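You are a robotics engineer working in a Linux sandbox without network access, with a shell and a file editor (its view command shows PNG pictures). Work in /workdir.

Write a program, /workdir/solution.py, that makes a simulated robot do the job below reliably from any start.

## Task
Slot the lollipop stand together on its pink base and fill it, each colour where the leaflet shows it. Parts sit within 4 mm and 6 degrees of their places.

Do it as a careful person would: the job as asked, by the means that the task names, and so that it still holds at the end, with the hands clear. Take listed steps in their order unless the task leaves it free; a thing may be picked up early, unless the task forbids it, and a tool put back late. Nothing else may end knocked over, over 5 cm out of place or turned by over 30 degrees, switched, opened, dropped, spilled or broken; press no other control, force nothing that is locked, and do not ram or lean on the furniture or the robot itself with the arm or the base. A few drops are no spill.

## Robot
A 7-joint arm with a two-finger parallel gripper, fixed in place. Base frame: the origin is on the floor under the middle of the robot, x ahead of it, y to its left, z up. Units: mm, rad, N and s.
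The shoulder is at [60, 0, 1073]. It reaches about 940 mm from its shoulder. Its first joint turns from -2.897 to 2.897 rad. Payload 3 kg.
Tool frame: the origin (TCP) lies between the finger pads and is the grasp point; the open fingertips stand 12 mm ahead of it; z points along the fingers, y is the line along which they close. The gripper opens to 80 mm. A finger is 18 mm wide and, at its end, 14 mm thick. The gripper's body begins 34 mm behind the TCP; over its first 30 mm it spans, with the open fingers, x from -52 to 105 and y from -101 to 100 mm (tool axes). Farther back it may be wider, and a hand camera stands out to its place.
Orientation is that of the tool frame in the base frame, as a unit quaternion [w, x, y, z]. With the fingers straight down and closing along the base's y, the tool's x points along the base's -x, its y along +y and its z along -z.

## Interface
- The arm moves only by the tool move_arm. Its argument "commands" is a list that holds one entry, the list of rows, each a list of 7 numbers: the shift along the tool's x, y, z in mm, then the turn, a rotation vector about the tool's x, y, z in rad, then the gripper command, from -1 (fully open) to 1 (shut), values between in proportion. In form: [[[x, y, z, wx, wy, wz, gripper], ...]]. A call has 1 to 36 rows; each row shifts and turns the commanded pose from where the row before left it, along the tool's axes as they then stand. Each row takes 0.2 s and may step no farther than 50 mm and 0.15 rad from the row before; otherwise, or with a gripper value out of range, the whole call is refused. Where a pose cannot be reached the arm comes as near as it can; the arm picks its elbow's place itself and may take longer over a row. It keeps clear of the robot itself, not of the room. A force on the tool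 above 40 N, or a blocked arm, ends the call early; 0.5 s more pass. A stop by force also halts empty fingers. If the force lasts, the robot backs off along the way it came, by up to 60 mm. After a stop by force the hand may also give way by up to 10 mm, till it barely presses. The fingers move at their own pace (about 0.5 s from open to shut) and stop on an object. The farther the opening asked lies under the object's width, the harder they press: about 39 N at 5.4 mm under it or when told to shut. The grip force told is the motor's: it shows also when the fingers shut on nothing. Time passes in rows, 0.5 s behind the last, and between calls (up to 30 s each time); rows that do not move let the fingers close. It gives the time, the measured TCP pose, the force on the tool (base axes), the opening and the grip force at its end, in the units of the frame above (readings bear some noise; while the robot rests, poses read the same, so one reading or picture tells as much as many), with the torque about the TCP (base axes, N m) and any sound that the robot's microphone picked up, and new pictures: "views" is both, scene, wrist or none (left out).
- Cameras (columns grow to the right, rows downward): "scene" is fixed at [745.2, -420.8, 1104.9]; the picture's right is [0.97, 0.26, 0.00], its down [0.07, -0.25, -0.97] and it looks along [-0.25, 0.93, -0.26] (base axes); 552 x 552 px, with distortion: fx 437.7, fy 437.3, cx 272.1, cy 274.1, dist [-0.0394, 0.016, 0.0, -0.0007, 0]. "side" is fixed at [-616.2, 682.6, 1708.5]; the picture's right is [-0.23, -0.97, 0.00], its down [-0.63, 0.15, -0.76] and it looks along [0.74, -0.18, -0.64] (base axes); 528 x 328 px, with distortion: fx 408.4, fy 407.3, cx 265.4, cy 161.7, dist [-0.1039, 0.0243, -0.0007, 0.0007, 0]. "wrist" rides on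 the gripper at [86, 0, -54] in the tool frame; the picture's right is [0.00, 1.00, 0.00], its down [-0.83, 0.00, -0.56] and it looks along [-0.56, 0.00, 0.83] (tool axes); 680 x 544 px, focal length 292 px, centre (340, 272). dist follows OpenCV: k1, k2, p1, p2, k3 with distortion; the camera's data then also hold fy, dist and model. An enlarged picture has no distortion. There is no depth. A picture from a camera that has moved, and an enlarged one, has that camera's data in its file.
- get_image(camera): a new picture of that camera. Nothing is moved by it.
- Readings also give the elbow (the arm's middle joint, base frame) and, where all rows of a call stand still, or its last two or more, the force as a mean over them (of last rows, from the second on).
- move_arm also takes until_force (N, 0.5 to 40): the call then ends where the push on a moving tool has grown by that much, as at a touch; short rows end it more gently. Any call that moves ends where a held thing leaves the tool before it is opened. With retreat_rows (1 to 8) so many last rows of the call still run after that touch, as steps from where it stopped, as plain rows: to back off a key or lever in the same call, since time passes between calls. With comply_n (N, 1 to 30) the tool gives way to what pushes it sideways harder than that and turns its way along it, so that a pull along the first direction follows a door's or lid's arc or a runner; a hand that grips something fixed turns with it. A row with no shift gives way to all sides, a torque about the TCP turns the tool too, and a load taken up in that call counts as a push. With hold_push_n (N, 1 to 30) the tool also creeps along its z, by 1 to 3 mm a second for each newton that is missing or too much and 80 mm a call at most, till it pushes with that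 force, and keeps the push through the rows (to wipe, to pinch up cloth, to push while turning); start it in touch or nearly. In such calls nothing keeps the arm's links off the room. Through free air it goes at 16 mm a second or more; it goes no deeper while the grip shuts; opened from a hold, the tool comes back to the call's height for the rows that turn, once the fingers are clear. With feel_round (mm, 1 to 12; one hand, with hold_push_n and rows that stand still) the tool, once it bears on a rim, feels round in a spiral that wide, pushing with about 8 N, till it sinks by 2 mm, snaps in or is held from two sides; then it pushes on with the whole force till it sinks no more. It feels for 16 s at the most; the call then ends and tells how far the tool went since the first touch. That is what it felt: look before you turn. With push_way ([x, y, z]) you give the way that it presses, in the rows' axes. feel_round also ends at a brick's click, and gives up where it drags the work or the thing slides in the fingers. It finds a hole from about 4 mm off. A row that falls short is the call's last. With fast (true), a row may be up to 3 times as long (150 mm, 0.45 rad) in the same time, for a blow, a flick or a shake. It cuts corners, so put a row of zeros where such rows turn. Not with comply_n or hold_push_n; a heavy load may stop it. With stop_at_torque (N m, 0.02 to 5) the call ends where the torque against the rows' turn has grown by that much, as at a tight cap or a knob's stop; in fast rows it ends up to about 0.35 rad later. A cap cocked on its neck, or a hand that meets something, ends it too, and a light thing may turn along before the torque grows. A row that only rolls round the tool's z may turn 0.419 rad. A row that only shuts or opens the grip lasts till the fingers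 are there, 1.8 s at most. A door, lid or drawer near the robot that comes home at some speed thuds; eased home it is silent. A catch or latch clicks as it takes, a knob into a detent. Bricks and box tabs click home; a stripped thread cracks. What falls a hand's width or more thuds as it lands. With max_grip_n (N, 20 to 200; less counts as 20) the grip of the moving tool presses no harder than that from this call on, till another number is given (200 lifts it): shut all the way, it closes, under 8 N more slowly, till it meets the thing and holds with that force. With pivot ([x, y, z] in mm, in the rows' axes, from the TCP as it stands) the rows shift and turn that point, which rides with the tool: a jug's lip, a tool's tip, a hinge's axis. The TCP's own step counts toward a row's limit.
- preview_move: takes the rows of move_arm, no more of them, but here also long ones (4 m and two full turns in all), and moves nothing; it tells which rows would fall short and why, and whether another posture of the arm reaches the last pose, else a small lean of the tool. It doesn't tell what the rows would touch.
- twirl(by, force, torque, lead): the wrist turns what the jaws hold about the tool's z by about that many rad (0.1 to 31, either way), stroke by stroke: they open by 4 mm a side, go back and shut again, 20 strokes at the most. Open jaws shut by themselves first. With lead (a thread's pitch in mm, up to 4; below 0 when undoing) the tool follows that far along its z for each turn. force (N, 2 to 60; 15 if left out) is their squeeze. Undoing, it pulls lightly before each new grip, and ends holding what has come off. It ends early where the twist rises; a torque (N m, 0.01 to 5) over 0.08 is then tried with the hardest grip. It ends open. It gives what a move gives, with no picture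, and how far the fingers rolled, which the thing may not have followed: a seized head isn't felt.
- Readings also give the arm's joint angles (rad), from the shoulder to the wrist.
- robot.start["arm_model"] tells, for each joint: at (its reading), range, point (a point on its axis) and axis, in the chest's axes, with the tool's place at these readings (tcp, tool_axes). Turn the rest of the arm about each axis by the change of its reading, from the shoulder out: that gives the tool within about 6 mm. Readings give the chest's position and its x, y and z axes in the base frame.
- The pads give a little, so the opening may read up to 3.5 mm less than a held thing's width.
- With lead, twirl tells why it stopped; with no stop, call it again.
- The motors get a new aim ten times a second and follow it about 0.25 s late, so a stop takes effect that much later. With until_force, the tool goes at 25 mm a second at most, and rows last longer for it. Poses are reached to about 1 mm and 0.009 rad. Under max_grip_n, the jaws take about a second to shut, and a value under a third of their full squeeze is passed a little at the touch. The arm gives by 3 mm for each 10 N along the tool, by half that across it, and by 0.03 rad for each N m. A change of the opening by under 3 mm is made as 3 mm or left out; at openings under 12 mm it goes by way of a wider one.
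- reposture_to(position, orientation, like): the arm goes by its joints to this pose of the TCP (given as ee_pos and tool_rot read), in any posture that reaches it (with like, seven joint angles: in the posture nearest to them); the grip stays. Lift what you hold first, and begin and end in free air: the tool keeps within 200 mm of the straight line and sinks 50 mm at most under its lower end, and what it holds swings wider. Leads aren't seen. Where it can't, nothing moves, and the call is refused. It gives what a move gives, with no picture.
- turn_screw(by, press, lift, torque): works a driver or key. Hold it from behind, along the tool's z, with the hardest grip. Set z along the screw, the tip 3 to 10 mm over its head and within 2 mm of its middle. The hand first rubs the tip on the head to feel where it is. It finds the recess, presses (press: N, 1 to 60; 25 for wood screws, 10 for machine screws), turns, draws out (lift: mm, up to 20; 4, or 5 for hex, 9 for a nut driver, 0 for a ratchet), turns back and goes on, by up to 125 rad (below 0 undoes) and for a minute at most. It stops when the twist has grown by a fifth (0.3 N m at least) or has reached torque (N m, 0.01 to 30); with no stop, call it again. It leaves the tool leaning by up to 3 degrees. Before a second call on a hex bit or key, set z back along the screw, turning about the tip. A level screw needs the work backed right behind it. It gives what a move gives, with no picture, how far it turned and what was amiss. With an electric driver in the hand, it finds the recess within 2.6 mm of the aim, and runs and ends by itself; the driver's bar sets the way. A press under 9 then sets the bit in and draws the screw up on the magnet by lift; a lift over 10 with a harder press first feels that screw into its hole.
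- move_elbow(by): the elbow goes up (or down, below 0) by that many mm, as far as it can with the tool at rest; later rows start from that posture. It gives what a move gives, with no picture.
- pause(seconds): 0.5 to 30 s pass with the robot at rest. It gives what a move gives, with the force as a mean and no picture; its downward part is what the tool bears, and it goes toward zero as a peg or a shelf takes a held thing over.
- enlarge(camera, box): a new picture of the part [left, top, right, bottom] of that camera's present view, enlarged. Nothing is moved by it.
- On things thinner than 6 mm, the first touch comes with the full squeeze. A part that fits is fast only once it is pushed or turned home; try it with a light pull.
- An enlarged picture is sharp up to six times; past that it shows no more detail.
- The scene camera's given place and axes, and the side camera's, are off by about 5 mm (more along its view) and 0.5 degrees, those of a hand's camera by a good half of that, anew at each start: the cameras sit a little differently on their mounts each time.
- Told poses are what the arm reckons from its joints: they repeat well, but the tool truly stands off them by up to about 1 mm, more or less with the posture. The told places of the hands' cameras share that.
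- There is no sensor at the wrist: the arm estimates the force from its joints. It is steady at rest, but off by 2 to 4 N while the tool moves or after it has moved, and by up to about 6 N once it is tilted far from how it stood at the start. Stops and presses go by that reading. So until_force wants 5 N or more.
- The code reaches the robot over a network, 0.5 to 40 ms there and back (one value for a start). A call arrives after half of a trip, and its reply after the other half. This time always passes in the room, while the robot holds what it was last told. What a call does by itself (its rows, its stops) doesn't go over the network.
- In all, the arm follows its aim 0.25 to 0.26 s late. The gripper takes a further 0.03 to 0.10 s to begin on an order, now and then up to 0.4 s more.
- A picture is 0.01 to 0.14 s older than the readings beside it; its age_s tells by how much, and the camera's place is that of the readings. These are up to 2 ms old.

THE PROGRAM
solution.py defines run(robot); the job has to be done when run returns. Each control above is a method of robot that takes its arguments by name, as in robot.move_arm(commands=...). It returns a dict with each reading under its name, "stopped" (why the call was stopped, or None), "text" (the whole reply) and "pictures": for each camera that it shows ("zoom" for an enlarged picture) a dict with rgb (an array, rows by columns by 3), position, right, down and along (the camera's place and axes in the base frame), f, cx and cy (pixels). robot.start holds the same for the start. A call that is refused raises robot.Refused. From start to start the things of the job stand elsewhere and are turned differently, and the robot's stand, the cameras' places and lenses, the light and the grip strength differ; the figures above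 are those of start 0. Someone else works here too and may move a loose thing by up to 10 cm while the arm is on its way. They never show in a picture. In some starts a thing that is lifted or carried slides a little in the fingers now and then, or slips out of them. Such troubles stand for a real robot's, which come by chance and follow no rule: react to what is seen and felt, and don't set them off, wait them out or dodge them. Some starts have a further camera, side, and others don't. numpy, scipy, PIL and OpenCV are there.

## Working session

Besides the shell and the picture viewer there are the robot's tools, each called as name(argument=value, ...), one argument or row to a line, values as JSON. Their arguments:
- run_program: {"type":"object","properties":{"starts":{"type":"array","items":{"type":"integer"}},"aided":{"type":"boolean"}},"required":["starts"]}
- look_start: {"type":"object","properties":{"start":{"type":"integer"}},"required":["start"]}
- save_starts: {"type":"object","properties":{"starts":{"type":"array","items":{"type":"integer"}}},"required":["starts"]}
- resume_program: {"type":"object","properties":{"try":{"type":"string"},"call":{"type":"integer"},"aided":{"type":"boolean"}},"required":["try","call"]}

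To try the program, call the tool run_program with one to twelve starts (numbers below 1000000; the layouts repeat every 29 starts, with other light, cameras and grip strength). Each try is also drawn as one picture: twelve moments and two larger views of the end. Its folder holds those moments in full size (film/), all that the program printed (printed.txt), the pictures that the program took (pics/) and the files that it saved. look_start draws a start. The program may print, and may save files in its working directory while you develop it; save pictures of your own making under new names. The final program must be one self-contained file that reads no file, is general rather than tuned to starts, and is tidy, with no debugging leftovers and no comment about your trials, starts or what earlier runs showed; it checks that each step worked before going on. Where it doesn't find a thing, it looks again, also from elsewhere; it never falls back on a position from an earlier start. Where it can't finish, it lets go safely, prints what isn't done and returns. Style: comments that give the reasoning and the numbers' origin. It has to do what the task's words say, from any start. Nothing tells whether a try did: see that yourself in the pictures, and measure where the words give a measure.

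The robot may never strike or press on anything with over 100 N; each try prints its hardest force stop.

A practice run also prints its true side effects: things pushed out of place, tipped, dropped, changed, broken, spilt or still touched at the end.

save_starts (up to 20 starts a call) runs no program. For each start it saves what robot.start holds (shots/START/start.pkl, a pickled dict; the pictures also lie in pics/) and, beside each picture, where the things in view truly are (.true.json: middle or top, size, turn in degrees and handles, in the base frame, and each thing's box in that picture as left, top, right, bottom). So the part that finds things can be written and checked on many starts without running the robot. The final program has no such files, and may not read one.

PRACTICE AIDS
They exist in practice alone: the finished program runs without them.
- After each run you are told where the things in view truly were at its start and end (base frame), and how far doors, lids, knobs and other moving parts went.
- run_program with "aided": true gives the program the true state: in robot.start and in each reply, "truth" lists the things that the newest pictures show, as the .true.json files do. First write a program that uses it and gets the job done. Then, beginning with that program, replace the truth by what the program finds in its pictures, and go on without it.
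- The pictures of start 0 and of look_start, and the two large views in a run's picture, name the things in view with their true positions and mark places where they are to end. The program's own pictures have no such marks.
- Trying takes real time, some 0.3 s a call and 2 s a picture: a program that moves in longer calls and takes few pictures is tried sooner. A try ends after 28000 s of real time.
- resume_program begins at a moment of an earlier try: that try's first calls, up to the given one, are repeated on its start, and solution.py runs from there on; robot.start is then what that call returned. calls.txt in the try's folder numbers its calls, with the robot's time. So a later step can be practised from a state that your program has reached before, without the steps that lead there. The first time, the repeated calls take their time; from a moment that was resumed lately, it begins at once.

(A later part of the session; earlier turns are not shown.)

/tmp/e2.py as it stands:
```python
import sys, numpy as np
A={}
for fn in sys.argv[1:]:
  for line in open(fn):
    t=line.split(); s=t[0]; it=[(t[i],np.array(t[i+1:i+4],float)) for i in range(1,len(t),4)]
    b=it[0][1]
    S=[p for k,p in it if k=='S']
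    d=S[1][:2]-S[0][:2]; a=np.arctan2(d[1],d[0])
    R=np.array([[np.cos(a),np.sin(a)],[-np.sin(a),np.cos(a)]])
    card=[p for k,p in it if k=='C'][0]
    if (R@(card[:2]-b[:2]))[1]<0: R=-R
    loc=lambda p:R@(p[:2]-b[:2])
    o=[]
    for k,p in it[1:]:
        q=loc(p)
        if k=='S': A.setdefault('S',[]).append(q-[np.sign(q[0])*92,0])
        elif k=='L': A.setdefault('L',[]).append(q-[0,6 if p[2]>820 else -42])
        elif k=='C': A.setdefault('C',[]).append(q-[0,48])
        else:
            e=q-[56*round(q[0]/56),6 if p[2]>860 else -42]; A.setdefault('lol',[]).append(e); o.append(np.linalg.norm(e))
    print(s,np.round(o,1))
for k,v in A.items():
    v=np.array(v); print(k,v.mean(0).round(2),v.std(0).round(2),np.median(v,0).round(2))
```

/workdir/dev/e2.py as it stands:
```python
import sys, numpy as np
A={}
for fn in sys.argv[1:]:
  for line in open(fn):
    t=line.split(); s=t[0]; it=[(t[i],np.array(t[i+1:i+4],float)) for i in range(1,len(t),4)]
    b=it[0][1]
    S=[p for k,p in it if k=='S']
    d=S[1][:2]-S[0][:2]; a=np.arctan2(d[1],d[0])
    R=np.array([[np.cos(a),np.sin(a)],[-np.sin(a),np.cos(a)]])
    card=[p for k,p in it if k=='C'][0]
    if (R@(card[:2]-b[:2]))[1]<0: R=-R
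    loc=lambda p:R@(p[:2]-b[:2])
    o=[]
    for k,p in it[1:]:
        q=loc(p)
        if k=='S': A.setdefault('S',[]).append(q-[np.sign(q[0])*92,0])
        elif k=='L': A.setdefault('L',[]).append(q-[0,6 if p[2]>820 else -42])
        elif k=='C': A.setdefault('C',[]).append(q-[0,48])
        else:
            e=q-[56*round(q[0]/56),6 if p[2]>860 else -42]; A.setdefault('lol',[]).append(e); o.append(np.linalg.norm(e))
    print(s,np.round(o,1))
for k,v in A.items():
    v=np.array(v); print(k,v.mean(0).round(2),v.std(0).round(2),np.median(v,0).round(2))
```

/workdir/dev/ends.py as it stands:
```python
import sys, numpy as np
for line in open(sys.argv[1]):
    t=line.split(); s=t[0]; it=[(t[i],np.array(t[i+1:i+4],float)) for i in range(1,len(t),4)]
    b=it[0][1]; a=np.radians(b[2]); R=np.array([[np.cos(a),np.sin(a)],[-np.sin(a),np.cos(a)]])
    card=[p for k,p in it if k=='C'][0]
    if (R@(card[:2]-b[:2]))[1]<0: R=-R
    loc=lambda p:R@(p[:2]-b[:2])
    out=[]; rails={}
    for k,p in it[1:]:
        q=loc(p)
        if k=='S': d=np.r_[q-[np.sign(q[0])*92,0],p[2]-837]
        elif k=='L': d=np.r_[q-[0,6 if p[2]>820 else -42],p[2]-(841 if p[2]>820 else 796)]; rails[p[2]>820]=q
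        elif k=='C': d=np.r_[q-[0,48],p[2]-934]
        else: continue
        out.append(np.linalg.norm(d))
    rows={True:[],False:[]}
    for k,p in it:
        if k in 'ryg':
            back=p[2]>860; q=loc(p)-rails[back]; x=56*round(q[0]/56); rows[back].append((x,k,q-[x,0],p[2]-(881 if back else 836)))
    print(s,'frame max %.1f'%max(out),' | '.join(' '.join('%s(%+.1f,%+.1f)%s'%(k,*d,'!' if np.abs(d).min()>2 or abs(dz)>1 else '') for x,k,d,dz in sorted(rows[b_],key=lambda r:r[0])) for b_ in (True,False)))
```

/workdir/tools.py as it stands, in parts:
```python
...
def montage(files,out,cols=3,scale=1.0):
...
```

run_program(
  starts=[5076,5077,5078,5079,5080,5081,5082,5083,5084,5085],
)

```text
start 5076: the program ran to its end; ended at 987 s after 636 calls; force stops 0; side effects: none; picture: runs/071_start5076/film.png
truly, at the start (base frame, mm): stand base middle [284.0, 536.0, 752.0], turned -48.0 degrees; stepped side middle [91.0, 779.0, 833.0], turned -11.0 degrees; stepped side middle [178.0, 808.0, 833.0], turned 169.0 degrees; drilled rail middle [-17.0, 590.0, 751.0], turned 132.0 degrees; drilled rail middle [272.0, 247.0, 751.0], turned -58.0 degrees; header card middle [122.0, 729.0, 792.0], turned -11.0 degrees; red lollipop middle [612.0, 357.0, 748.0], turned 59.0 degrees; yellow lollipop middle [77.0, 490.0, 748.0], turned 35.0 degrees; green lollipop middle [497.0, 340.0, 748.0], turned -172.0 degrees; green lollipop middle [213.0, 435.0, 748.0], turned -132.0 degrees; red lollipop middle [505.0, 452.0, 748.0], turned 58.0 degrees; yellow lollipop middle [445.0, 149.0, 748.0], turned -84.0 degrees; drilled block middle [396.0, 325.0, 754.0], turned -45.0 degrees; leaflet middle [623.0, 606.0, 873.0], turned -48.0 degrees
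truly, at the end (base frame, mm): stand base middle [284.0, 536.0, 752.0], turned -48.0 degrees; stepped side middle [222.0, 605.0, 837.0], turned 42.0 degrees; stepped side middle [346.0, 469.0, 837.0], turned 42.0 degrees; drilled rail middle [253.0, 509.0, 796.0], turned 132.0 degrees; drilled rail middle [289.0, 541.0, 841.0], turned 132.0 degrees; header card middle [320.0, 570.0, 934.0], turned -48.0 degrees; red lollipop middle [286.0, 540.0, 881.0], turned 130.0 degrees; yellow lollipop middle [251.0, 506.0, 836.0], turned 54.0 degrees; green lollipop middle [289.0, 464.0, 836.0], turned 139.0 degrees; green lollipop middle [248.0, 581.0, 881.0], turned 146.0 degrees; red lollipop middle [214.0, 547.0, 836.0], turned 87.0 degrees; yellow lollipop middle [324.0, 498.0, 881.0], turned 157.0 degrees; drilled block middle [396.0, 325.0, 754.0], turned -45.0 degrees; leaflet middle [623.0, 606.0, 873.0], turned -48.0 degrees
Trying again: the yellow lollipop has slipped out
Trying again: the green lollipop has slipped out

start 5077: the program ran to its end; ended at 892 s after 600 calls; force stops 0; side effects: none; picture: runs/071_start5077/film.png
truly, at the start (base frame, mm): stand base middle [400.0, 499.0, 752.0], turned -46.0 degrees; stepped side middle [210.0, 765.0, 833.0], turned -28.0 degrees; stepped side middle [301.0, 767.0, 833.0], turned 152.0 degrees; drilled rail middle [124.0, 619.0, 751.0], turned -21.0 degrees; drilled rail middle [292.0, 383.0, 751.0], turned -43.0 degrees; header card middle [225.0, 707.0, 792.0], turned -28.0 degrees; red lollipop middle [586.0, 464.0, 748.0], turned 95.0 degrees; yellow lollipop middle [616.0, 117.0, 749.0], turned 8.0 degrees; green lollipop middle [692.0, 332.0, 748.0], turned -141.0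 degrees; green lollipop middle [389.0, 246.0, 748.0], turned 93.0 degrees; red lollipop middle [625.0, 411.0, 748.0], turned -76.0 degrees; yellow lollipop middle [511.0, 185.0, 748.0], turned -15.0 degrees; drilled block middle [573.0, 290.0, 754.0], turned -45.0 degrees
truly, at the end (base frame, mm): stand base middle [400.0, 499.0, 752.0], turned -46.0 degrees; stepped side middle [336.0, 566.0, 837.0], turned 44.0 degrees; stepped side middle [465.0, 434.0, 837.0], turned 44.0 degrees; drilled rail middle [370.0, 471.0, 796.0], turned 134.0 degrees; drilled rail middle [405.0, 504.0, 841.0], turned 134.0 degrees; header card middle [435.0, 533.0, 934.0], turned -46.0 degrees; red lollipop middle [403.0, 502.0, 881.0], turned 145.0 degrees; yellow lollipop middle [369.0, 468.0, 836.0], turned -93.0 degrees; green lollipop middle [408.0, 429.0, 836.0], turned 158.0 degrees; green lollipop middle [364.0, 543.0, 881.0], turned 166.0 degrees; red lollipop middle [329.0, 509.0, 836.0], turned 138.0 degrees; yellow lollipop middle [441.0, 463.0, 881.0], turned 178.0 degrees; drilled block middle [573.0, 290.0, 754.0], turned -45.0 degrees; leaflet middle [767.0, 500.0, 873.0], turned -46.0 degrees
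Trying again: the rail is not where it was
Trying again: the yellow lollipop is not where it was

start 5078: the program ran to its end; ended at 1168 s after 512 calls; force stops 0; side effects: none; picture: runs/071_start5078/film.png
truly, at the start (base frame, mm): stand base middle [578.0, 456.0, 752.0], turned -44.0 degrees; stepped side middle [333.0, 643.0, 833.0], turned -13.0 degrees; stepped side middle [421.0, 668.0, 833.0], turned 167.0 degrees; drilled rail middle [221.0, 539.0, 751.0], turned 130.0 degrees; drilled rail middle [502.0, 335.0, 751.0], turned -41.0 degrees; header card middle [362.0, 591.0, 792.0], turned -13.0 degrees; red lollipop middle [671.0, 142.0, 748.0], turned 43.0 degrees; yellow lollipop middle [485.0, 247.0, 749.0], turned 17.0 degrees; green lollipop middle [867.0, 148.0, 748.0], turned 134.0 degrees; green lollipop middle [847.0, 233.0, 748.0], turned 173.0 degrees; red lollipop middle [588.0, 157.0, 748.0], turned 41.0 degrees; yellow lollipop middle [729.0, 370.0, 748.0], turned -74.0 degrees; panel holder middle [372.0, 634.0, 753.0], turned -13.0 degrees
truly, at the end (base frame, mm): stand base middle [578.0, 456.0, 752.0], turned -44.0 degrees; stepped side middle [512.0, 520.0, 837.0], turned 46.0 degrees; stepped side middle [645.0, 393.0, 837.0], turned 46.0 degrees; drilled rail middle [550.0, 426.0, 796.0], turned -44.0 degrees; drilled rail middle [552.0, 271.0, 848.0], turned -45.0 degrees; header card middle [362.0, 591.0, 792.0], turned -13.0 degrees; red lollipop middle [682.0, 75.0, 748.0], turned 50.0 degrees; yellow lollipop middle [468.0, 245.0, 749.0], turned 160.0 degrees; green lollipop middle [795.0, 33.0, 748.0], turned 179.0 degrees; green lollipop middle [378.0, 360.0, 748.0], turned 32.0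 degrees; red lollipop middle [588.0, 157.0, 748.0], turned 41.0 degrees; yellow lollipop middle [372.0, 490.0, 748.0], turned 15.0 degrees; drilled block middle [714.0, 219.0, 754.0], turned -45.0 degrees
Trying again: the green lollipop is not where it was
Trying again: the rail has slipped out
Trying again: the rail is not where it was
Trying again: the rail cannot be found
Trying again: the rail cannot be found
Not finished: the rail cannot be reached
The back rail is not in place.
The header card is not in place.
The yellow lollipop in the back rail is not in place.
The red lollipop in the back rail is not in place.
The green lollipop in the back rail is not in place.
The green lollipop in the front rail is not in place.
The yellow lollipop in the front rail is not in place.
The red lollipop in the front rail is not in place.

start 5079: the program ran to its end; ended at 847 s after 572 calls; force stops 0; side effects: none; picture: runs/071_start5079/film.png
truly, at the start (base frame, mm): stand base middle [399.0, 555.0, 752.0], turned -47.0 degrees; stepped side middle [172.0, 763.0, 833.0], turned -45.0 degrees; stepped side middle [260.0, 738.0, 833.0], turned 135.0 degrees; drilled rail middle [41.0, 733.0, 751.0], turned 145.0 degrees; drilled rail middle [193.0, 548.0, 751.0], turned 148.0 degrees; header card middle [169.0, 703.0, 792.0], turned -45.0 degrees; red lollipop middle [604.0, 455.0, 748.0], turned -160.0 degrees; yellow lollipop middle [612.0, 325.0, 793.0], turned -19.0 degrees; green lollipop middle [267.0, 405.0, 749.0], turned -38.0 degrees; green lollipop middle [615.0, 208.0, 748.0], turned 110.0 degrees; red lollipop middle [593.0, 204.0, 749.0], turned 34.0 degrees; yellow lollipop middle [335.0, 345.0, 748.0], turned -100.0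 degrees
truly, at the end (base frame, mm): stand base middle [399.0, 555.0, 752.0], turned -47.0 degrees; stepped side middle [337.0, 623.0, 837.0], turned 43.0 degrees; stepped side middle [462.0, 488.0, 837.0], turned 43.0 degrees; drilled rail middle [404.0, 560.0, 841.0], turned 133.0 degrees; drilled rail middle [369.0, 527.0, 796.0], turned 133.0 degrees; header card middle [435.0, 587.0, 934.0], turned -47.0 degrees; red lollipop middle [401.0, 558.0, 881.0], turned 140.0 degrees; yellow lollipop middle [439.0, 517.0, 881.0], turned -6.0 degrees; green lollipop middle [405.0, 483.0, 836.0], turned 49.0 degrees; green lollipop middle [363.0, 599.0, 881.0], turned 136.0 degrees; red lollipop middle [329.0, 565.0, 836.0], turned 78.0 degrees; yellow lollipop middle [367.0, 524.0, 836.0], turned 139.0 degrees; drilled block middle [544.0, 341.0, 754.0], turned -36.0 degrees; leaflet middle [762.0, 527.0, 873.0], turned -46.0 degrees
Trying again: the red lollipop had to be pushed into the open
Trying again: the green lollipop is not where it was

start 5080: the program ran to its end; ended at 807 s after 555 calls; force stops 0; side effects: none; picture: runs/071_start5080/film.png
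truly, at the start (base frame, mm): stand base middle [553.0, 371.0, 752.0], turned -49.0 degrees; stepped side middle [315.0, 567.0, 833.0], turned -29.0 degrees; stepped side middle [406.0, 566.0, 833.0], turned 151.0 degrees; drilled rail middle [191.0, 486.0, 751.0], turned -60.0 degrees; drilled rail middle [458.0, 268.0, 751.0], turned -48.0 degrees; header card middle [328.0, 509.0, 792.0], turned -29.0 degrees; red lollipop middle [728.0, 258.0, 748.0], turned 53.0 degrees; yellow lollipop middle [782.0, 267.0, 748.0], turned 84.0 degrees; green lollipop middle [324.0, 323.0, 748.0], turned -130.0 degrees; green lollipop middle [561.0, 117.0, 748.0], turned 15.0 degrees; red lollipop middle [912.0, 50.0, 748.0], turned 161.0 degrees; yellow lollipop middle [728.0, -21.0, 748.0], turned 0.0 degrees; panel holder middle [349.0, 547.0, 753.0], turned -29.0 degrees; drilled block middle [714.0, 148.0, 754.0], turned -45.0 degrees
truly, at the end (base frame, mm): stand base middle [553.0, 371.0, 752.0], turned -49.0 degrees; stepped side middle [494.0, 441.0, 837.0], turned 41.0 degrees; stepped side middle [614.0, 302.0, 837.0], turned 41.0 degrees; drilled rail middle [559.0, 376.0, 841.0], turned 131.0 degrees; drilled rail middle [523.0, 344.0, 796.0], turned 131.0 degrees; header card middle [591.0, 403.0, 934.0], turned 131.0 degrees; red lollipop middle [557.0, 373.0, 881.0], turned 114.0 degrees; yellow lollipop middle [520.0, 342.0, 836.0], turned 82.0 degrees; green lollipop middle [520.0, 416.0, 881.0], turned 86.0 degrees; green lollipop middle [558.0, 299.0, 836.0], turned 177.0 degrees; red lollipop middle [484.0, 385.0, 836.0], turned 106.0 degrees; yellow lollipop middle [594.0, 331.0, 881.0], turned -177.0 degrees; leaflet middle [864.0, 392.0, 873.0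], turned -42.0 degrees; drilled block middle [714.0, 148.0, 754.0], turned -45.0 degrees

start 5081: the program ran to its end; ended at 831 s after 556 calls; force stops 0; side effects: none; picture: runs/071_start5081/film.png
truly, at the start (base frame, mm): stand base middle [524.0, 497.0, 752.0], turned -38.0 degrees; stepped side middle [296.0, 711.0, 833.0], turned -20.0 degrees; stepped side middle [387.0, 724.0, 833.0], turned 160.0 degrees; drilled rail middle [193.0, 584.0, 751.0], turned 143.0 degrees; drilled rail middle [396.0, 430.0, 751.0], turned -48.0 degrees; header card middle [319.0, 656.0, 792.0], turned -20.0 degrees; red lollipop middle [680.0, 360.0, 748.0], turned -161.0 degrees; yellow lollipop middle [419.0, 290.0, 748.0], turned -61.0 degrees; green lollipop middle [575.0, 152.0, 748.0], turned -144.0 degrees; green lollipop middle [692.0, 70.0, 748.0], turned 128.0 degrees; red lollipop middle [538.0, 261.0, 748.0], turned -77.0 degrees; yellow lollipop middle [762.0, 422.0, 748.0], turned -123.0 degrees
truly, at the end (base frame, mm): stand base middle [524.0, 497.0, 752.0], turned -38.0 degrees; stepped side middle [452.0, 554.0, 837.0], turned 52.0 degrees; stepped side middle [597.0, 441.0, 837.0], turned 52.0 degrees; drilled rail middle [528.0, 503.0, 841.0], turned -38.0 degrees; drilled rail middle [499.0, 465.0, 796.0], turned 142.0 degrees; header card middle [554.0, 535.0, 934.0], turned 142.0 degrees; red lollipop middle [453.0, 497.0, 836.0], turned 121.0 degrees; yellow lollipop middle [497.0, 462.0, 836.0], turned 96.0 degrees; green lollipop middle [481.0, 535.0, 881.0], turned 103.0 degrees; green lollipop middle [542.0, 427.0, 836.0], turned -169.0 degrees; red lollipop middle [527.0, 500.0, 881.0], turned 112.0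 degrees; yellow lollipop middle [570.0, 466.0, 881.0], turned 179.0 degrees; leaflet middle [838.0, 536.0, 873.0], turned -46.0 degrees; drilled block middle [679.0, 255.0, 754.0], turned -45.0 degrees
Trying again: the red lollipop is not where it was

start 5082: the program ran to its end; ended at 1110 s after 708 calls; force stops 0; side effects: none; picture: runs/071_start5082/film.png
truly, at the start (base frame, mm): stand base middle [558.0, 361.0, 752.0], turned -45.0 degrees; stepped side middle [377.0, 610.0, 833.0], turned -70.0 degrees; stepped side middle [446.0, 550.0, 833.0], turned 110.0 degrees; drilled rail middle [283.0, 435.0, 751.0], turned -54.0 degrees; drilled rail middle [441.0, 213.0, 751.0], turned 138.0 degrees; header card middle [350.0, 557.0, 792.0], turned -70.0 degrees; red lollipop middle [824.0, 206.0, 748.0], turned 140.0 degrees; yellow lollipop middle [668.0, 456.0, 748.0], turned -73.0 degrees; green lollipop middle [898.0, 138.0, 748.0], turned 100.0 degrees; green lollipop middle [450.0, 290.0, 748.0], turned -147.0 degrees; red lollipop middle [821.0, 21.0, 748.0], turned 124.0 degrees; yellow lollipop middle [560.0, 124.0, 748.0], turned 144.0 degrees; drilled block middle [714.0, 149.0, 754.0], turned -45.0 degrees
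truly, at the end (base frame, mm): stand base middle [558.0, 361.0, 752.0], turned -45.0 degrees; stepped side middle [494.0, 426.0, 837.0], turned 45.0 degrees; stepped side middle [624.0, 296.0, 837.0], turned 45.0 degrees; drilled rail middle [564.0, 366.0, 841.0], turned -45.0 degrees; drilled rail middle [529.0, 332.0, 796.0], turned -45.0 degrees; header card middle [593.0, 396.0, 934.0], turned 135.0 degrees; red lollipop middle [488.0, 371.0, 836.0], turned 135.0 degrees; yellow lollipop middle [601.0, 324.0, 881.0], turned 109.0 degrees; green lollipop middle [523.0, 403.0, 881.0], turned 87.0 degrees; green lollipop middle [567.0, 290.0, 836.0], turned 142.0 degrees; red lollipop middle [562.0, 364.0, 881.0], turned 138.0 degrees; yellow lollipop middle [527.0, 331.0, 836.0], turned 87.0 degrees; drilled block middle [714.0, 149.0, 754.0], turned -45.0 degrees; leaflet middle [946.0, 351.0, 873.0], turned -42.0 degrees
Trying again: the red lollipop has slipped out

start 5083: the program ran to its end; ended at 736 s after 510 calls; force stops 0; side effects: none; picture: runs/071_start5083/film.png
truly, at the start (base frame, mm): stand base middle [433.0, 566.0, 752.0], turned 36.0 degrees; stepped side middle [163.0, 697.0, 833.0], turned -42.0 degrees; stepped side middle [252.0, 677.0, 833.0], turned 138.0 degrees; drilled rail middle [57.0, 590.0, 751.0], turned 141.0 degrees; drilled rail middle [310.0, 314.0, 751.0], turned -41.0 degrees; header card middle [164.0, 638.0, 792.0], turned -42.0 degrees; red lollipop middle [592.0, 333.0, 748.0], turned 62.0 degrees; yellow lollipop middle [570.0, 97.0, 748.0], turned 131.0 degrees; green lollipop middle [480.0, 170.0, 749.0], turned -17.0 degrees; green lollipop middle [502.0, 430.0, 748.0],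 turned 140.0 degrees; red lollipop middle [413.0, 185.0, 748.0], turned 120.0 degrees; yellow lollipop middle [523.0, 108.0, 748.0], turned 176.0 degrees; drilled block middle [537.0, 255.0, 754.0], turned -45.0 degrees
truly, at the end (base frame, mm): stand base middle [433.0, 566.0, 752.0], turned 36.0 degrees; stepped side middle [358.0, 513.0, 837.0], turned 126.0 degrees; stepped side middle [507.0, 621.0, 837.0], turned 126.0 degrees; drilled rail middle [429.0, 572.0, 841.0], turned -144.0 degrees; drilled rail middle [457.0, 533.0, 796.0], turned -144.0 degrees; header card middle [405.0, 605.0, 934.0], turned -144.0 degrees; red lollipop middle [432.0, 570.0, 881.0], turned -176.0 degrees; yellow lollipop middle [476.0, 603.0, 881.0], turned -154.0 degrees; green lollipop middle [385.0, 537.0, 881.0], turned -174.0 degrees; green lollipop middle [504.0, 563.0, 836.0], turned -143.0 degrees; red lollipop middle [414.0, 498.0, 836.0], turned -172.0 degrees; yellow lollipop middle [458.0, 532.0, 836.0], turned -180.0 degrees; leaflet middle [796.0, 564.0, 873.0], turned -46.0 degrees; drilled block middle [537.0, 255.0, 754.0], turned -45.0 degrees
Trying again: the rail has slipped out

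start 5084: the program ran to its end; ended at 1057 s after 682 calls; force stops 0; side effects: none; picture: runs/071_start5084/film.png
truly, at the start (base frame, mm): stand base middle [508.0, 601.0, 752.0], turned 52.0 degrees; stepped side middle [215.0, 724.0, 833.0], turned -13.0 degrees; stepped side middle [303.0, 749.0, 833.0], turned 167.0 degrees; drilled rail middle [146.0, 552.0, 751.0], turned 154.0 degrees; drilled rail middle [419.0, 413.0, 751.0], turned -25.0 degrees; header card middle [245.0, 672.0, 792.0], turned -13.0 degrees; red lollipop middle [714.0, 288.0, 748.0], turned -160.0 degrees; yellow lollipop middle [805.0, 173.0, 748.0], turned -124.0 degrees; green lollipop middle [483.0, 236.0, 748.0], turned 40.0 degrees; green lollipop middle [553.0, 427.0, 748.0], turned 28.0 degrees; red lollipop middle [620.0, 354.0, 748.0], turned 67.0 degrees; yellow lollipop middle [604.0, 99.0, 748.0], turned -80.0 degrees; panel holder middle [254.0, 715.0, 753.0], turned -13.0 degrees
truly, at the end (base frame, mm): stand base middle [508.0, 601.0, 752.0], turned 52.0 degrees; stepped side middle [451.0, 529.0, 837.0], turned 142.0 degrees; stepped side middle [565.0, 673.0, 837.0], turned 142.0 degrees; drilled rail middle [540.0, 576.0, 796.0], turned 52.0 degrees; drilled rail middle [503.0, 606.0, 841.0], turned 52.0 degrees; header card middle [470.0, 630.0, 934.0], turned 52.0 degrees; red lollipop middle [505.0, 603.0, 881.0], turned -168.0 degrees; yellow lollipop middle [542.0, 573.0, 836.0], turned -173.0 degrees; green lollipop middle [577.0, 617.0, 836.0], turned -168.0 degrees; green lollipop middle [470.0, 559.0, 881.0], turned -173.0 degrees; red lollipop middle [508.0, 530.0, 836.0], turned -177.0 degrees; yellow lollipop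 middle [539.0, 647.0, 881.0], turned -164.0 degrees; leaflet middle [861.0, 383.0, 873.0], turned -39.0 degrees
Trying again: the card has slid in the fingers
Trying again: the card has slid in the fingers
Trying again: the card is not where it was
Trying again: the card is not where it was
Trying again: the card is not where it was

start 5085: the program ran to its end; ended at 693 s after 496 calls; force stops 0; side effects: none; picture: runs/071_start5085/film.png
truly, at the start (base frame, mm): stand base middle [452.0, 605.0, 752.0], turned 46.0 degrees; stepped side middle [122.0, 717.0, 833.0], turned -48.0 degrees; stepped side middle [208.0, 687.0, 833.0], turned 132.0 degrees; drilled rail middle [-13.0, 645.0, 751.0], turned 148.0 degrees; drilled rail middle [279.0, 384.0, 751.0], turned -13.0 degrees; header card middle [116.0, 658.0, 792.0], turned -48.0 degrees; red lollipop middle [601.0, 108.0, 748.0], turned 117.0 degrees; yellow lollipop middle [457.0, 371.0, 748.0], turned -71.0 degrees; green lollipop middle [634.0, 324.0, 748.0], turned -179.0 degrees; green lollipop middle [459.0, 412.0, 748.0], turned -42.0 degrees; red lollipop middle [744.0, 222.0, 748.0], turned -175.0 degrees; yellow lollipop middle [410.0, 199.0, 748.0], turned -100.0 degrees; drilled block middle [536.0, 273.0, 754.0], turned -51.0 degrees
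truly, at the end (base frame, mm): stand base middle [452.0, 605.0, 752.0], turned 46.0 degrees; stepped side middle [387.0, 540.0, 837.0], turned 136.0 degrees; stepped side middle [516.0, 671.0, 837.0], turned 136.0 degrees; drilled rail middle [447.0, 611.0, 841.0], turned -134.0 degrees; drilled rail middle [481.0, 577.0, 796.0], turned -134.0 degrees; header card middle [417.0, 640.0, 934.0], turned -134.0 degrees; red lollipop middle [444.0, 534.0, 836.0], turned -138.0 degrees; yellow lollipop middle [483.0, 575.0, 836.0], turned -135.0 degrees; green lollipop middle [522.0, 614.0, 836.0], turned 169.0 degrees; green lollipop middle [410.0, 569.0, 881.0], turned -134.0 degrees; red lollipop middle [449.0, 609.0, 881.0], turned -174.0 degrees; yellow lollipop middle [488.0, 648.0, 881.0], turned -173.0 degrees; leaflet middle [791.0, 434.0, 873.0], turned -52.0 degrees; drilled block middle [536.0, 273.0, 754.0], turned -51.0 degrees
```

```bash
cd /workdir && cat > ends/071.txt <<'E'
5076 B 284 536 -48 S 222 605 837 S 346 469 837 L 253 509 796 L 289 541 841 C 320 570 934 r 286 540 881 y 251 506 836 g 289 464 836 g 248 581 881 r 214 547 836 y 324 498 881
5077 B 400 499 -46 S 336 566 837 S 465 434 837 L 370 471 796 L 405 504 841 C 435 533 934 r 403 502 881 y 369 468 836 g 408 429 836 g 364 543 881 r 329 509 836 y 441 463 881
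5079 B 399 555 -47 S 337 623 837 S 462 488 837 L 404 560 841 L 369 527 796 C 435 587 934 r 401 558 881 y 439 517 881 g 405 483 836 g 363 599 881 r 329 565 836 y 367 524 836
5080 B 553 371 -49 S 494 441 837 S 614 302 837 L 559 376 841 L 523 344 796 C 591 403 934 r 557 373 881 y 520 342 836 g 520 416 881 g 558 299 836 r 484 385 836 y 594 331 881
5081 B 524 497 -38 S 452 554 837 S 597 441 837 L 528 503 841 L 499 465 796 C 554 535 934 r 453 497 836 y 497 462 836 g 481 535 881 g 542 427 836 r 527 500 881 y 570 466 881
5082 B 558 361 -45 S 494 426 837 S 624 296 837 L 564 366 841 L 529 332 796 C 593 396 934 r 488 371 836 y 601 324 881 g 523 403 881 g 567 290 836 r 562 364 881 y 527 331 836
5083 B 433 566 36 S 358 513 837 S 507 621 837 L 429 572 841 L 457 533 796 C 405 605 934 r 432 570 881 y 476 603 881 g 385 537 881 g 504 563 836 r 414 498 836 y 458 532 836
5084 B 508 601 52 S 451 529 837 S 565 673 837 L 540 576 796 L 503 606 841 C 470 630 934 r 505 603 881 y 542 573 836 g 577 617 836 g 470 559 881 r 508 530 836 y 539 647 881
5085 B 452 605 46 S 387 540 837 S 516 671 837 L 447 611 841 L 481 577 796 C 417 640 934 r 444 534 836 y 483 575 836 g 522 614 836 g 410 569 881 r 449 609 881 y 488 648 881
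E
python3 dev/ends.py ends/071.txt; python3 dev/e2.py ends/071.txt; ls runs/071_start5078/pics/*wrist.png | wc -l; ls runs/071_start5078/pics | grep png | tr '\n' ' ' | sed 's/_wrist.png//g'
```

```text
5076 frame max 1.9 g(-1.2,-3.7) r(-1.3,-2.9) y(-0.6,-2.8) | r(+1.7,-3.6) y(+0.9,-3.5) g(+1.5,-3.4)
5077 frame max 1.6 g(-0.5,-2.4) r(+0.0,-2.8) y(-1.5,-2.6) | r(+0.2,-3.1) y(+1.5,-2.8) g(+0.6,-1.8)
5079 frame max 1.2 g(-0.5,-3.4) r(-0.6,-3.6) y(-0.7,-3.7) | r(+0.9,-3.3) y(+0.8,-3.5) g(+0.7,-3.7)
5080 frame max 1.8 g(+0.2,-3.2) r(+1.0,-3.5) y(+0.9,-3.1) | r(-0.5,-2.5) y(-0.5,-3.6) g(+0.9,-3.1)
5081 frame max 1.4 g(-0.7,-3.7) r(+1.1,-3.0) y(-0.1,-3.3) | r(+0.1,-3.1) y(+0.3,-3.6) g(+1.3,-3.5)
5082 frame max 1.9 g(+0.8,-2.8) r(-0.0,-2.8) y(-0.1,-3.5) | r(-0.6,-1.4) y(-0.7,-2.1) g(+0.6,-2.8)
5083 frame max 1.2 g(-0.2,-2.5) r(+1.3,-3.4) y(+0.2,-2.5) | r(+0.6,-3.0) y(+0.2,-1.4) g(-0.3,-3.4)
5084 frame max 1.4 g(-1.4,-2.9) r(-1.1,-3.4) y(-1.5,-3.1) | r(+0.1,-3.1) y(-1.1,-3.4) g(-0.9,-3.9)
5085 frame max 2.0 g(+0.1,-2.6) r(-0.0,-2.8) y(-0.9,-3.8) | r(-0.6,-3.3) y(-0.0,-2.8) g(-0.9,-3.8)
5076 [2.4 2.6 2.9 2.7 2.4 2.3]
5077 [1.8 1.9 1.3 1.2 2.  2.4]
5079 [2.6 2.6 2.7 2.6 2.8 2.7]
5080 [2.  2.  1.6 2.2 1.1 1.5]
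5081 [1.6 2.2 2.8 2.5 1.9 2.3]
5082 [0.7 1.8 1.9 1.9 1.3 1.3]
5083 [2.7 1.4 1.3 2.1 2.  0.4]
5084 [2.4 2.2 2.3 2.3 2.1 1.9]
5085 [2.1 1.2 1.6 1.6 1.3 1.5]
S [0.01 0.75] [0.4  0.32] [0.04 0.71]
L [0.07 1.28] [0.52 0.31] [0.1  1.19]
C [0.1  0.82] [0.58 0.7 ] [0.22 0.8 ]
lol [ 0.06 -1.8 ] [0.83 0.57] [ 0.17 -1.84]
112
000_scene.png 000_side.png 000 002_scene.png 007 010 013 016 019 023 026 031 037 039 048 052 057 064 066 071 072_zoom.png 082 083_zoom.png 101 103 108 109_zoom.png 118 119_zoom.png 132 134 139 140_zoom.png 149 150_zoom.png 162 164 169 170_zoom.png 172 173_zoom.png 186 188 193 199 201 204 210 220 223 225 229 237 239 243 249 256 258 263 269 273 276 284 286 290 299 315 317 324 327 331 339 343 346 353 357 360 368 371 375 381 385 388 394 398 401 409 412 417 424 426 430 437 439 442 448 454 457 460 465 469 472 477 481 485 491 495 498 504 507 510 517 521 524 530 534 538 545 548 551 557 560 563 
```

View /workdir/runs/071_start5078/film.png

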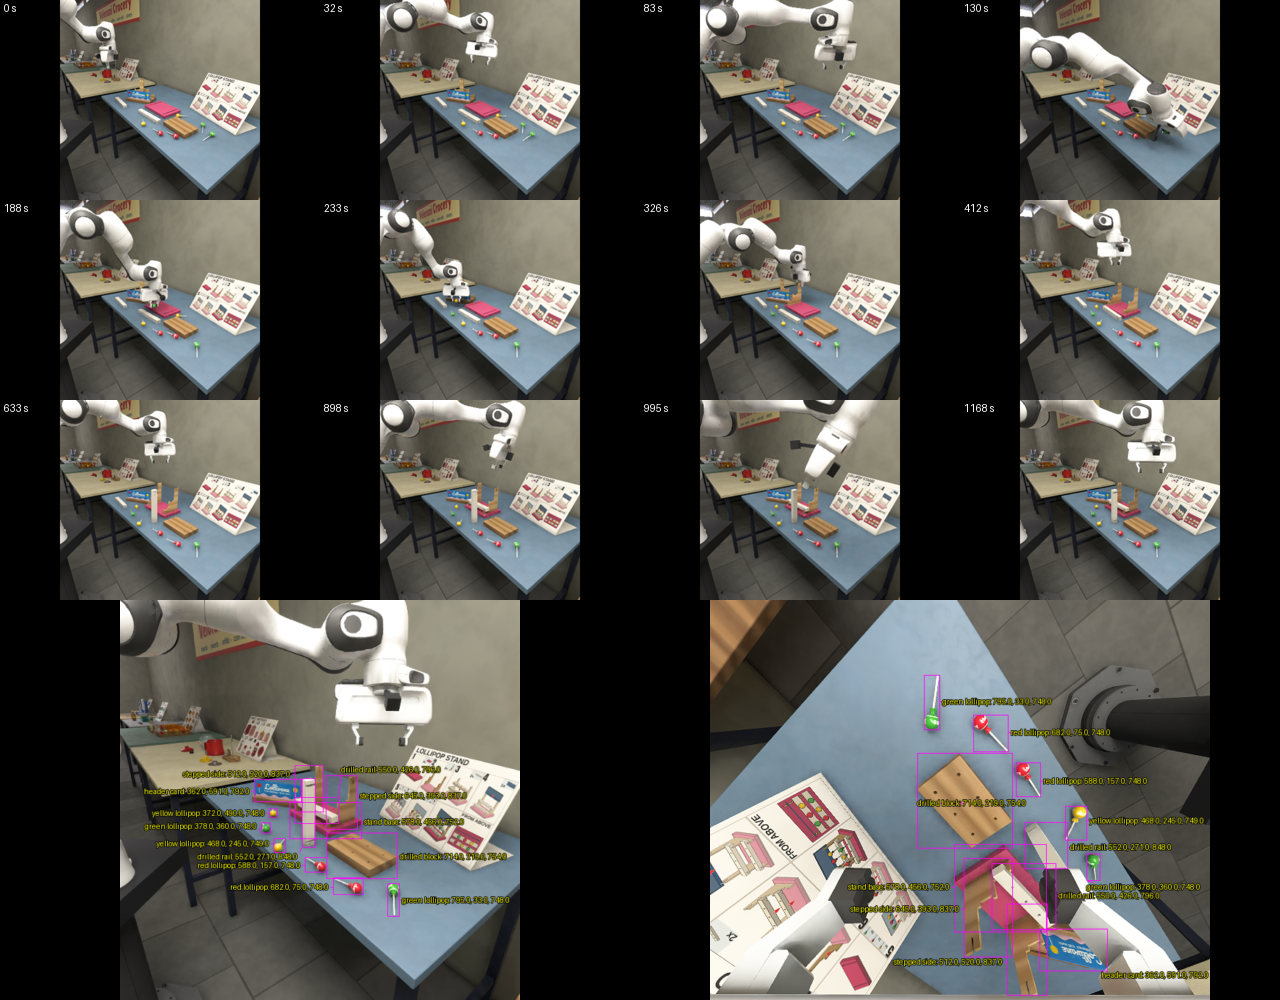

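```bash
cd /workdir && python3 - <<'E'
from tools import *
import cv2
ims=[]
for n in (290,299,315,317,324,327,331,339,343,346,353,357,360,368,371,375):
    im=cv2.imread(f'runs/071_start5078/pics/{n:03d}_wrist.png');cv2.putText(im,str(n),(10,40),0,1.3,(0,255,255),3);ims.append(im)
montage(ims,'v/m.png',4,0.65)
E
sed -n 1,135p src/g_planning.py
```

```text
# ---------------------------------------------------------------------------------------------------------------------
# Planning grips and routes
# ---------------------------------------------------------------------------------------------------------------------

IMPOSSIBLE = 1000.0
STAND_OFF = 60.0  # the hand comes in and leaves along its fingers by this much
BALL_WIDTH, BALL_AHEAD = 26.0, 4.5  # a ball sinks into the pads' grooves; held this far out, the tips clear the table
ARM_FOOT, MAST = box(-130, 150, -100, 100, 0, 1000), box(-175, -160, 165, 180, 0, 1600)  # as the room cameras show them


def crowding(room, least, ample):
    """A cost that grows as the room shrinks from ample to least."""
    return np.where(room < least, IMPOSSIBLE, 3 * np.clip((ample - room) / (ample - least), 0, 1) ** 2)


def raised(pose, height):
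    return shift(height * Z) @ pose


def backed(tool, distance=STAND_OFF):
    return tool @ shift(-distance * Z)


def spread_over(poses, balls):
    """Centres (poses, balls, 3) and radii of balls that ride with each of the poses."""
    return carry_each(poses, balls[:, :3]), balls[:, 3]


def tools_round(point, azimuth, tilts):
    """Tool poses at a point, from all sides, with the fingers closing along a level line."""
    return [shift(point) @ turn((azimuth + aside * DEG) * Z) @ turn(tilt * DEG * Y) @ DOWN
            for aside in range(0, 360, 15) for tilt in tilts]


def keeps_off(tool, thing):
    """Whether the hand's body is clear of the thing that its fingers hold."""
    return room_round(*spread_over([tool], HAND_BALLS), thing.boxes)[0] > 4


def grips_to_fit(thing):
    """Cost, tool pose and width of each grip in which the hand camera sees what has to be slotted in."""
    if isinstance(thing.shape, Lollipop):
        # By the ball, the stick slanting towards the camera: its tip is then seen, and the hand keeps off the card.
        stick = -thing.pose[:3, 2]
        for tool in tools_round(thing.pose[:3, 3], heading(stick), range(-54, 55, 9)):
            x, y, z = stick @ tool[:3, :3]
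            slant = np.arctan2(x, z) / DEG
            if abs(y) < 0.55 and 30 < slant < 58:
                yield ((slant - 45) / 14) ** 2 + (y / 0.45) ** 2, backed(tool, BALL_AHEAD), BALL_WIDTH
        return
    if thing.shape is SIDE:  # by the two edges of its post, so that the camera faces the panel
        spots = [(cost, shift(POST_X, 0, SIDE_HEIGHT - depth) @ turn(s * np.pi / 2 * Z))
                 for s in (1, -1) for cost, depth in ((0, 26), (0.5, 17))]
        width, leans = POST_WIDTH, (0, 12, 24, 36, -12, -24)
    else:  # from above and off the middle, so that the camera looks down past the near end
        width, heights, offsets = ((RAIL_WIDTH, (15, 18), (28, 5, 50)) if thing.shape is RAIL
                                   else (CARD_THICKNESS, (CARD_HEIGHT - 26, CARD_HEIGHT - 14), (40, 60)))
        spots = [(abs(x - offsets[0]) / 30 + 0.5 * (z > heights[0]), turn(angle * Z) @ shift(-x, 0, z))
                 for x in offsets for z in heights for angle in (0, np.pi)]
        leans = (0, 12, 24, -12, -24)
    for (cost, spot), lean in itertools.product(spots, leans):
        tool = thing.pose @ spot @ DOWN @ turn(-lean * DEG * Y)
        if keeps_off(tool, thing):
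            yield cost + (lean / 30) ** 2, tool, width


def grips_to_shift(thing):
    """As above, for merely laying a thing elsewhere. Any grip on a rail will do, and any that keeps off a lollipop's
    frill. Panels have none, since they cannot stand on the table."""
    if thing.shape is RAIL:
        upright = rolled(thing.pose, -quarters_over(thing))
        width, height = (RAIL_HEIGHT, 20) if quarters_over(thing) % 2 else (RAIL_WIDTH, 16)
        for x, angle, lean in itertools.product(range(-96, 97, 24), (0, np.pi), range(-48, 49, 12)):
            tool = upright @ shift(x, 0, height) @ turn(angle * Z) @ DOWN @ turn(lean * DEG * Y)
            if keeps_off(tool, thing):
                yield abs(x) / 50 + (lean / 30) ** 2, tool, width
    if not isinstance(thing.shape, Lollipop):
        return
    stick, fingers = -thing.pose[:3, 2], finger_boxes(BALL_WIDTH) + finger_boxes(BALL_WIDTH + 14)
    frill = np.array([[*FRILL_RADIUS * level(angle)[:2], -STICK_START, 0] for angle in np.arange(0, 360, 30) * DEG]
                     + [[0, 0, -down, STICK_RADIUS] for down in range(24, 50, 3)])
    for tool in tools_round(thing.pose[:3, 3], heading(stick), range(-48, 49, 12)):
        sideways, steepness = abs(stick @ tool[:3, 1]), -tool[2, 2]
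        if sideways < 0.05:
            yield 4 + 6 * (1 - steepness), shift((STICK_START + 12) * stick) @ backed(tool, 6), 2 * STICK_RADIUS
        away = -unit(stick - (stick @ tool[:3, 1]) * tool[:3, 1])
        for aside in (0, 2, 4):  # a slanting grip holds the ball nearer to the pads' edge, and past 45 degrees poorly
            grip = shift(aside * away) @ backed(tool, BALL_AHEAD)
            if room_round(*spread_over([inv(grip) @ thing.pose], frill), fingers)[0] > 0 and keeps_off(grip, thing):
                yield 2 * sideways + 4 * (sideways > 0.75) + 3 * (1 - steepness) + aside / 2, grip, BALL_WIDTH
                break


def tools_to_push(thing, way):
    """Cost and pose of the shut fingers behind a lollipop's ball: down by the table, or just over the frill. Up there
    they also press it down and can jam it, so that is a last resort."""
    frame = shift(thing.pose[:3, 3]) @ turn(heading(way) * Z)
    stances = [(roll, pitch, -7) for roll in (0, -20, 20) for pitch in (0, -20, 20)] + [(0, 0, 5.5), (0, 20, 5.5)]
    for (roll, pitch, height), quarter, aside in itertools.product(stances, range(4), (0, -3, 3)):
        attitude = turn(DEG * (roll * X + pitch * Y)) @ turn(quarter * np.pi / 2 * Z) @ DOWN
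        ahead, _, below = np.abs(attitude[:3, :2]) @ [9, 14]  # how far the tips' corners stand out from their middle
        tool = frame @ shift(-BALL_RADIUS - 5 - ahead, aside, height + below) @ backed(attitude, 12)
        if room_round(*spread_over([tool, backed(tool, 20)], hand_balls(0)), thing.boxes).min() > 0.5:
            yield (abs(roll) + abs(pitch)) / 30 + abs(aside) / 6 + 0.3 * (quarter % 2) + 6 * (height > 0), tool


def tools_to_roll(thing, way):
    """Cost and pose of the shut fingers' tips on top of a lollipop's ball. 2 mm too low, they press with about 7 N."""
    frame = shift(thing.pose[:3, 3] + (BALL_RADIUS - 2) * Z) @ turn(heading(way) * Z)
    for quarter, overhang in itertools.product(range(4), (13, 9, 5)):  # of the tips behind the ball's middle
        ahead = (9, 14)[quarter % 2] - overhang
        yield 1 - overhang / 13, frame @ shift(ahead * X) @ turn(quarter * np.pi / 2 * Z) @ backed(DOWN, 12)


def alike_poses(shape, pose):
    """The poses in which a shape fills the same room."""
    count = 24 if isinstance(shape, Lollipop) else 1 if shape is SIDE else 2
    return [pose @ turn(2 * np.pi * k / count * Z) for k in range(count)]


def nearest_alike(shape, pose, near):
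    if isinstance(shape, Lollipop):
        return shift(pose[:3, 3]) @ swing(near[:3, 2], pose[:3, 2]) @ shift(-near[:3, 3]) @ near
    return min(alike_poses(shape, pose), key=lambda alike: apart(alike, near)[1])


class Reach(typing.NamedTuple):
    """How the hand takes or leaves a thing."""
    cost: float = IMPOSSIBLE
    tool: np.ndarray = None
    width: float = 0.0  # of the thing between the pads
    gap: float = 0.0  # of the open fingers
    rise: float = 0.0  # that lifts the thing clear of all else
    empty: np.ndarray = None  # posture from which the empty hand moves in
    laden: np.ndarray = None  # posture with the thing lifted
```

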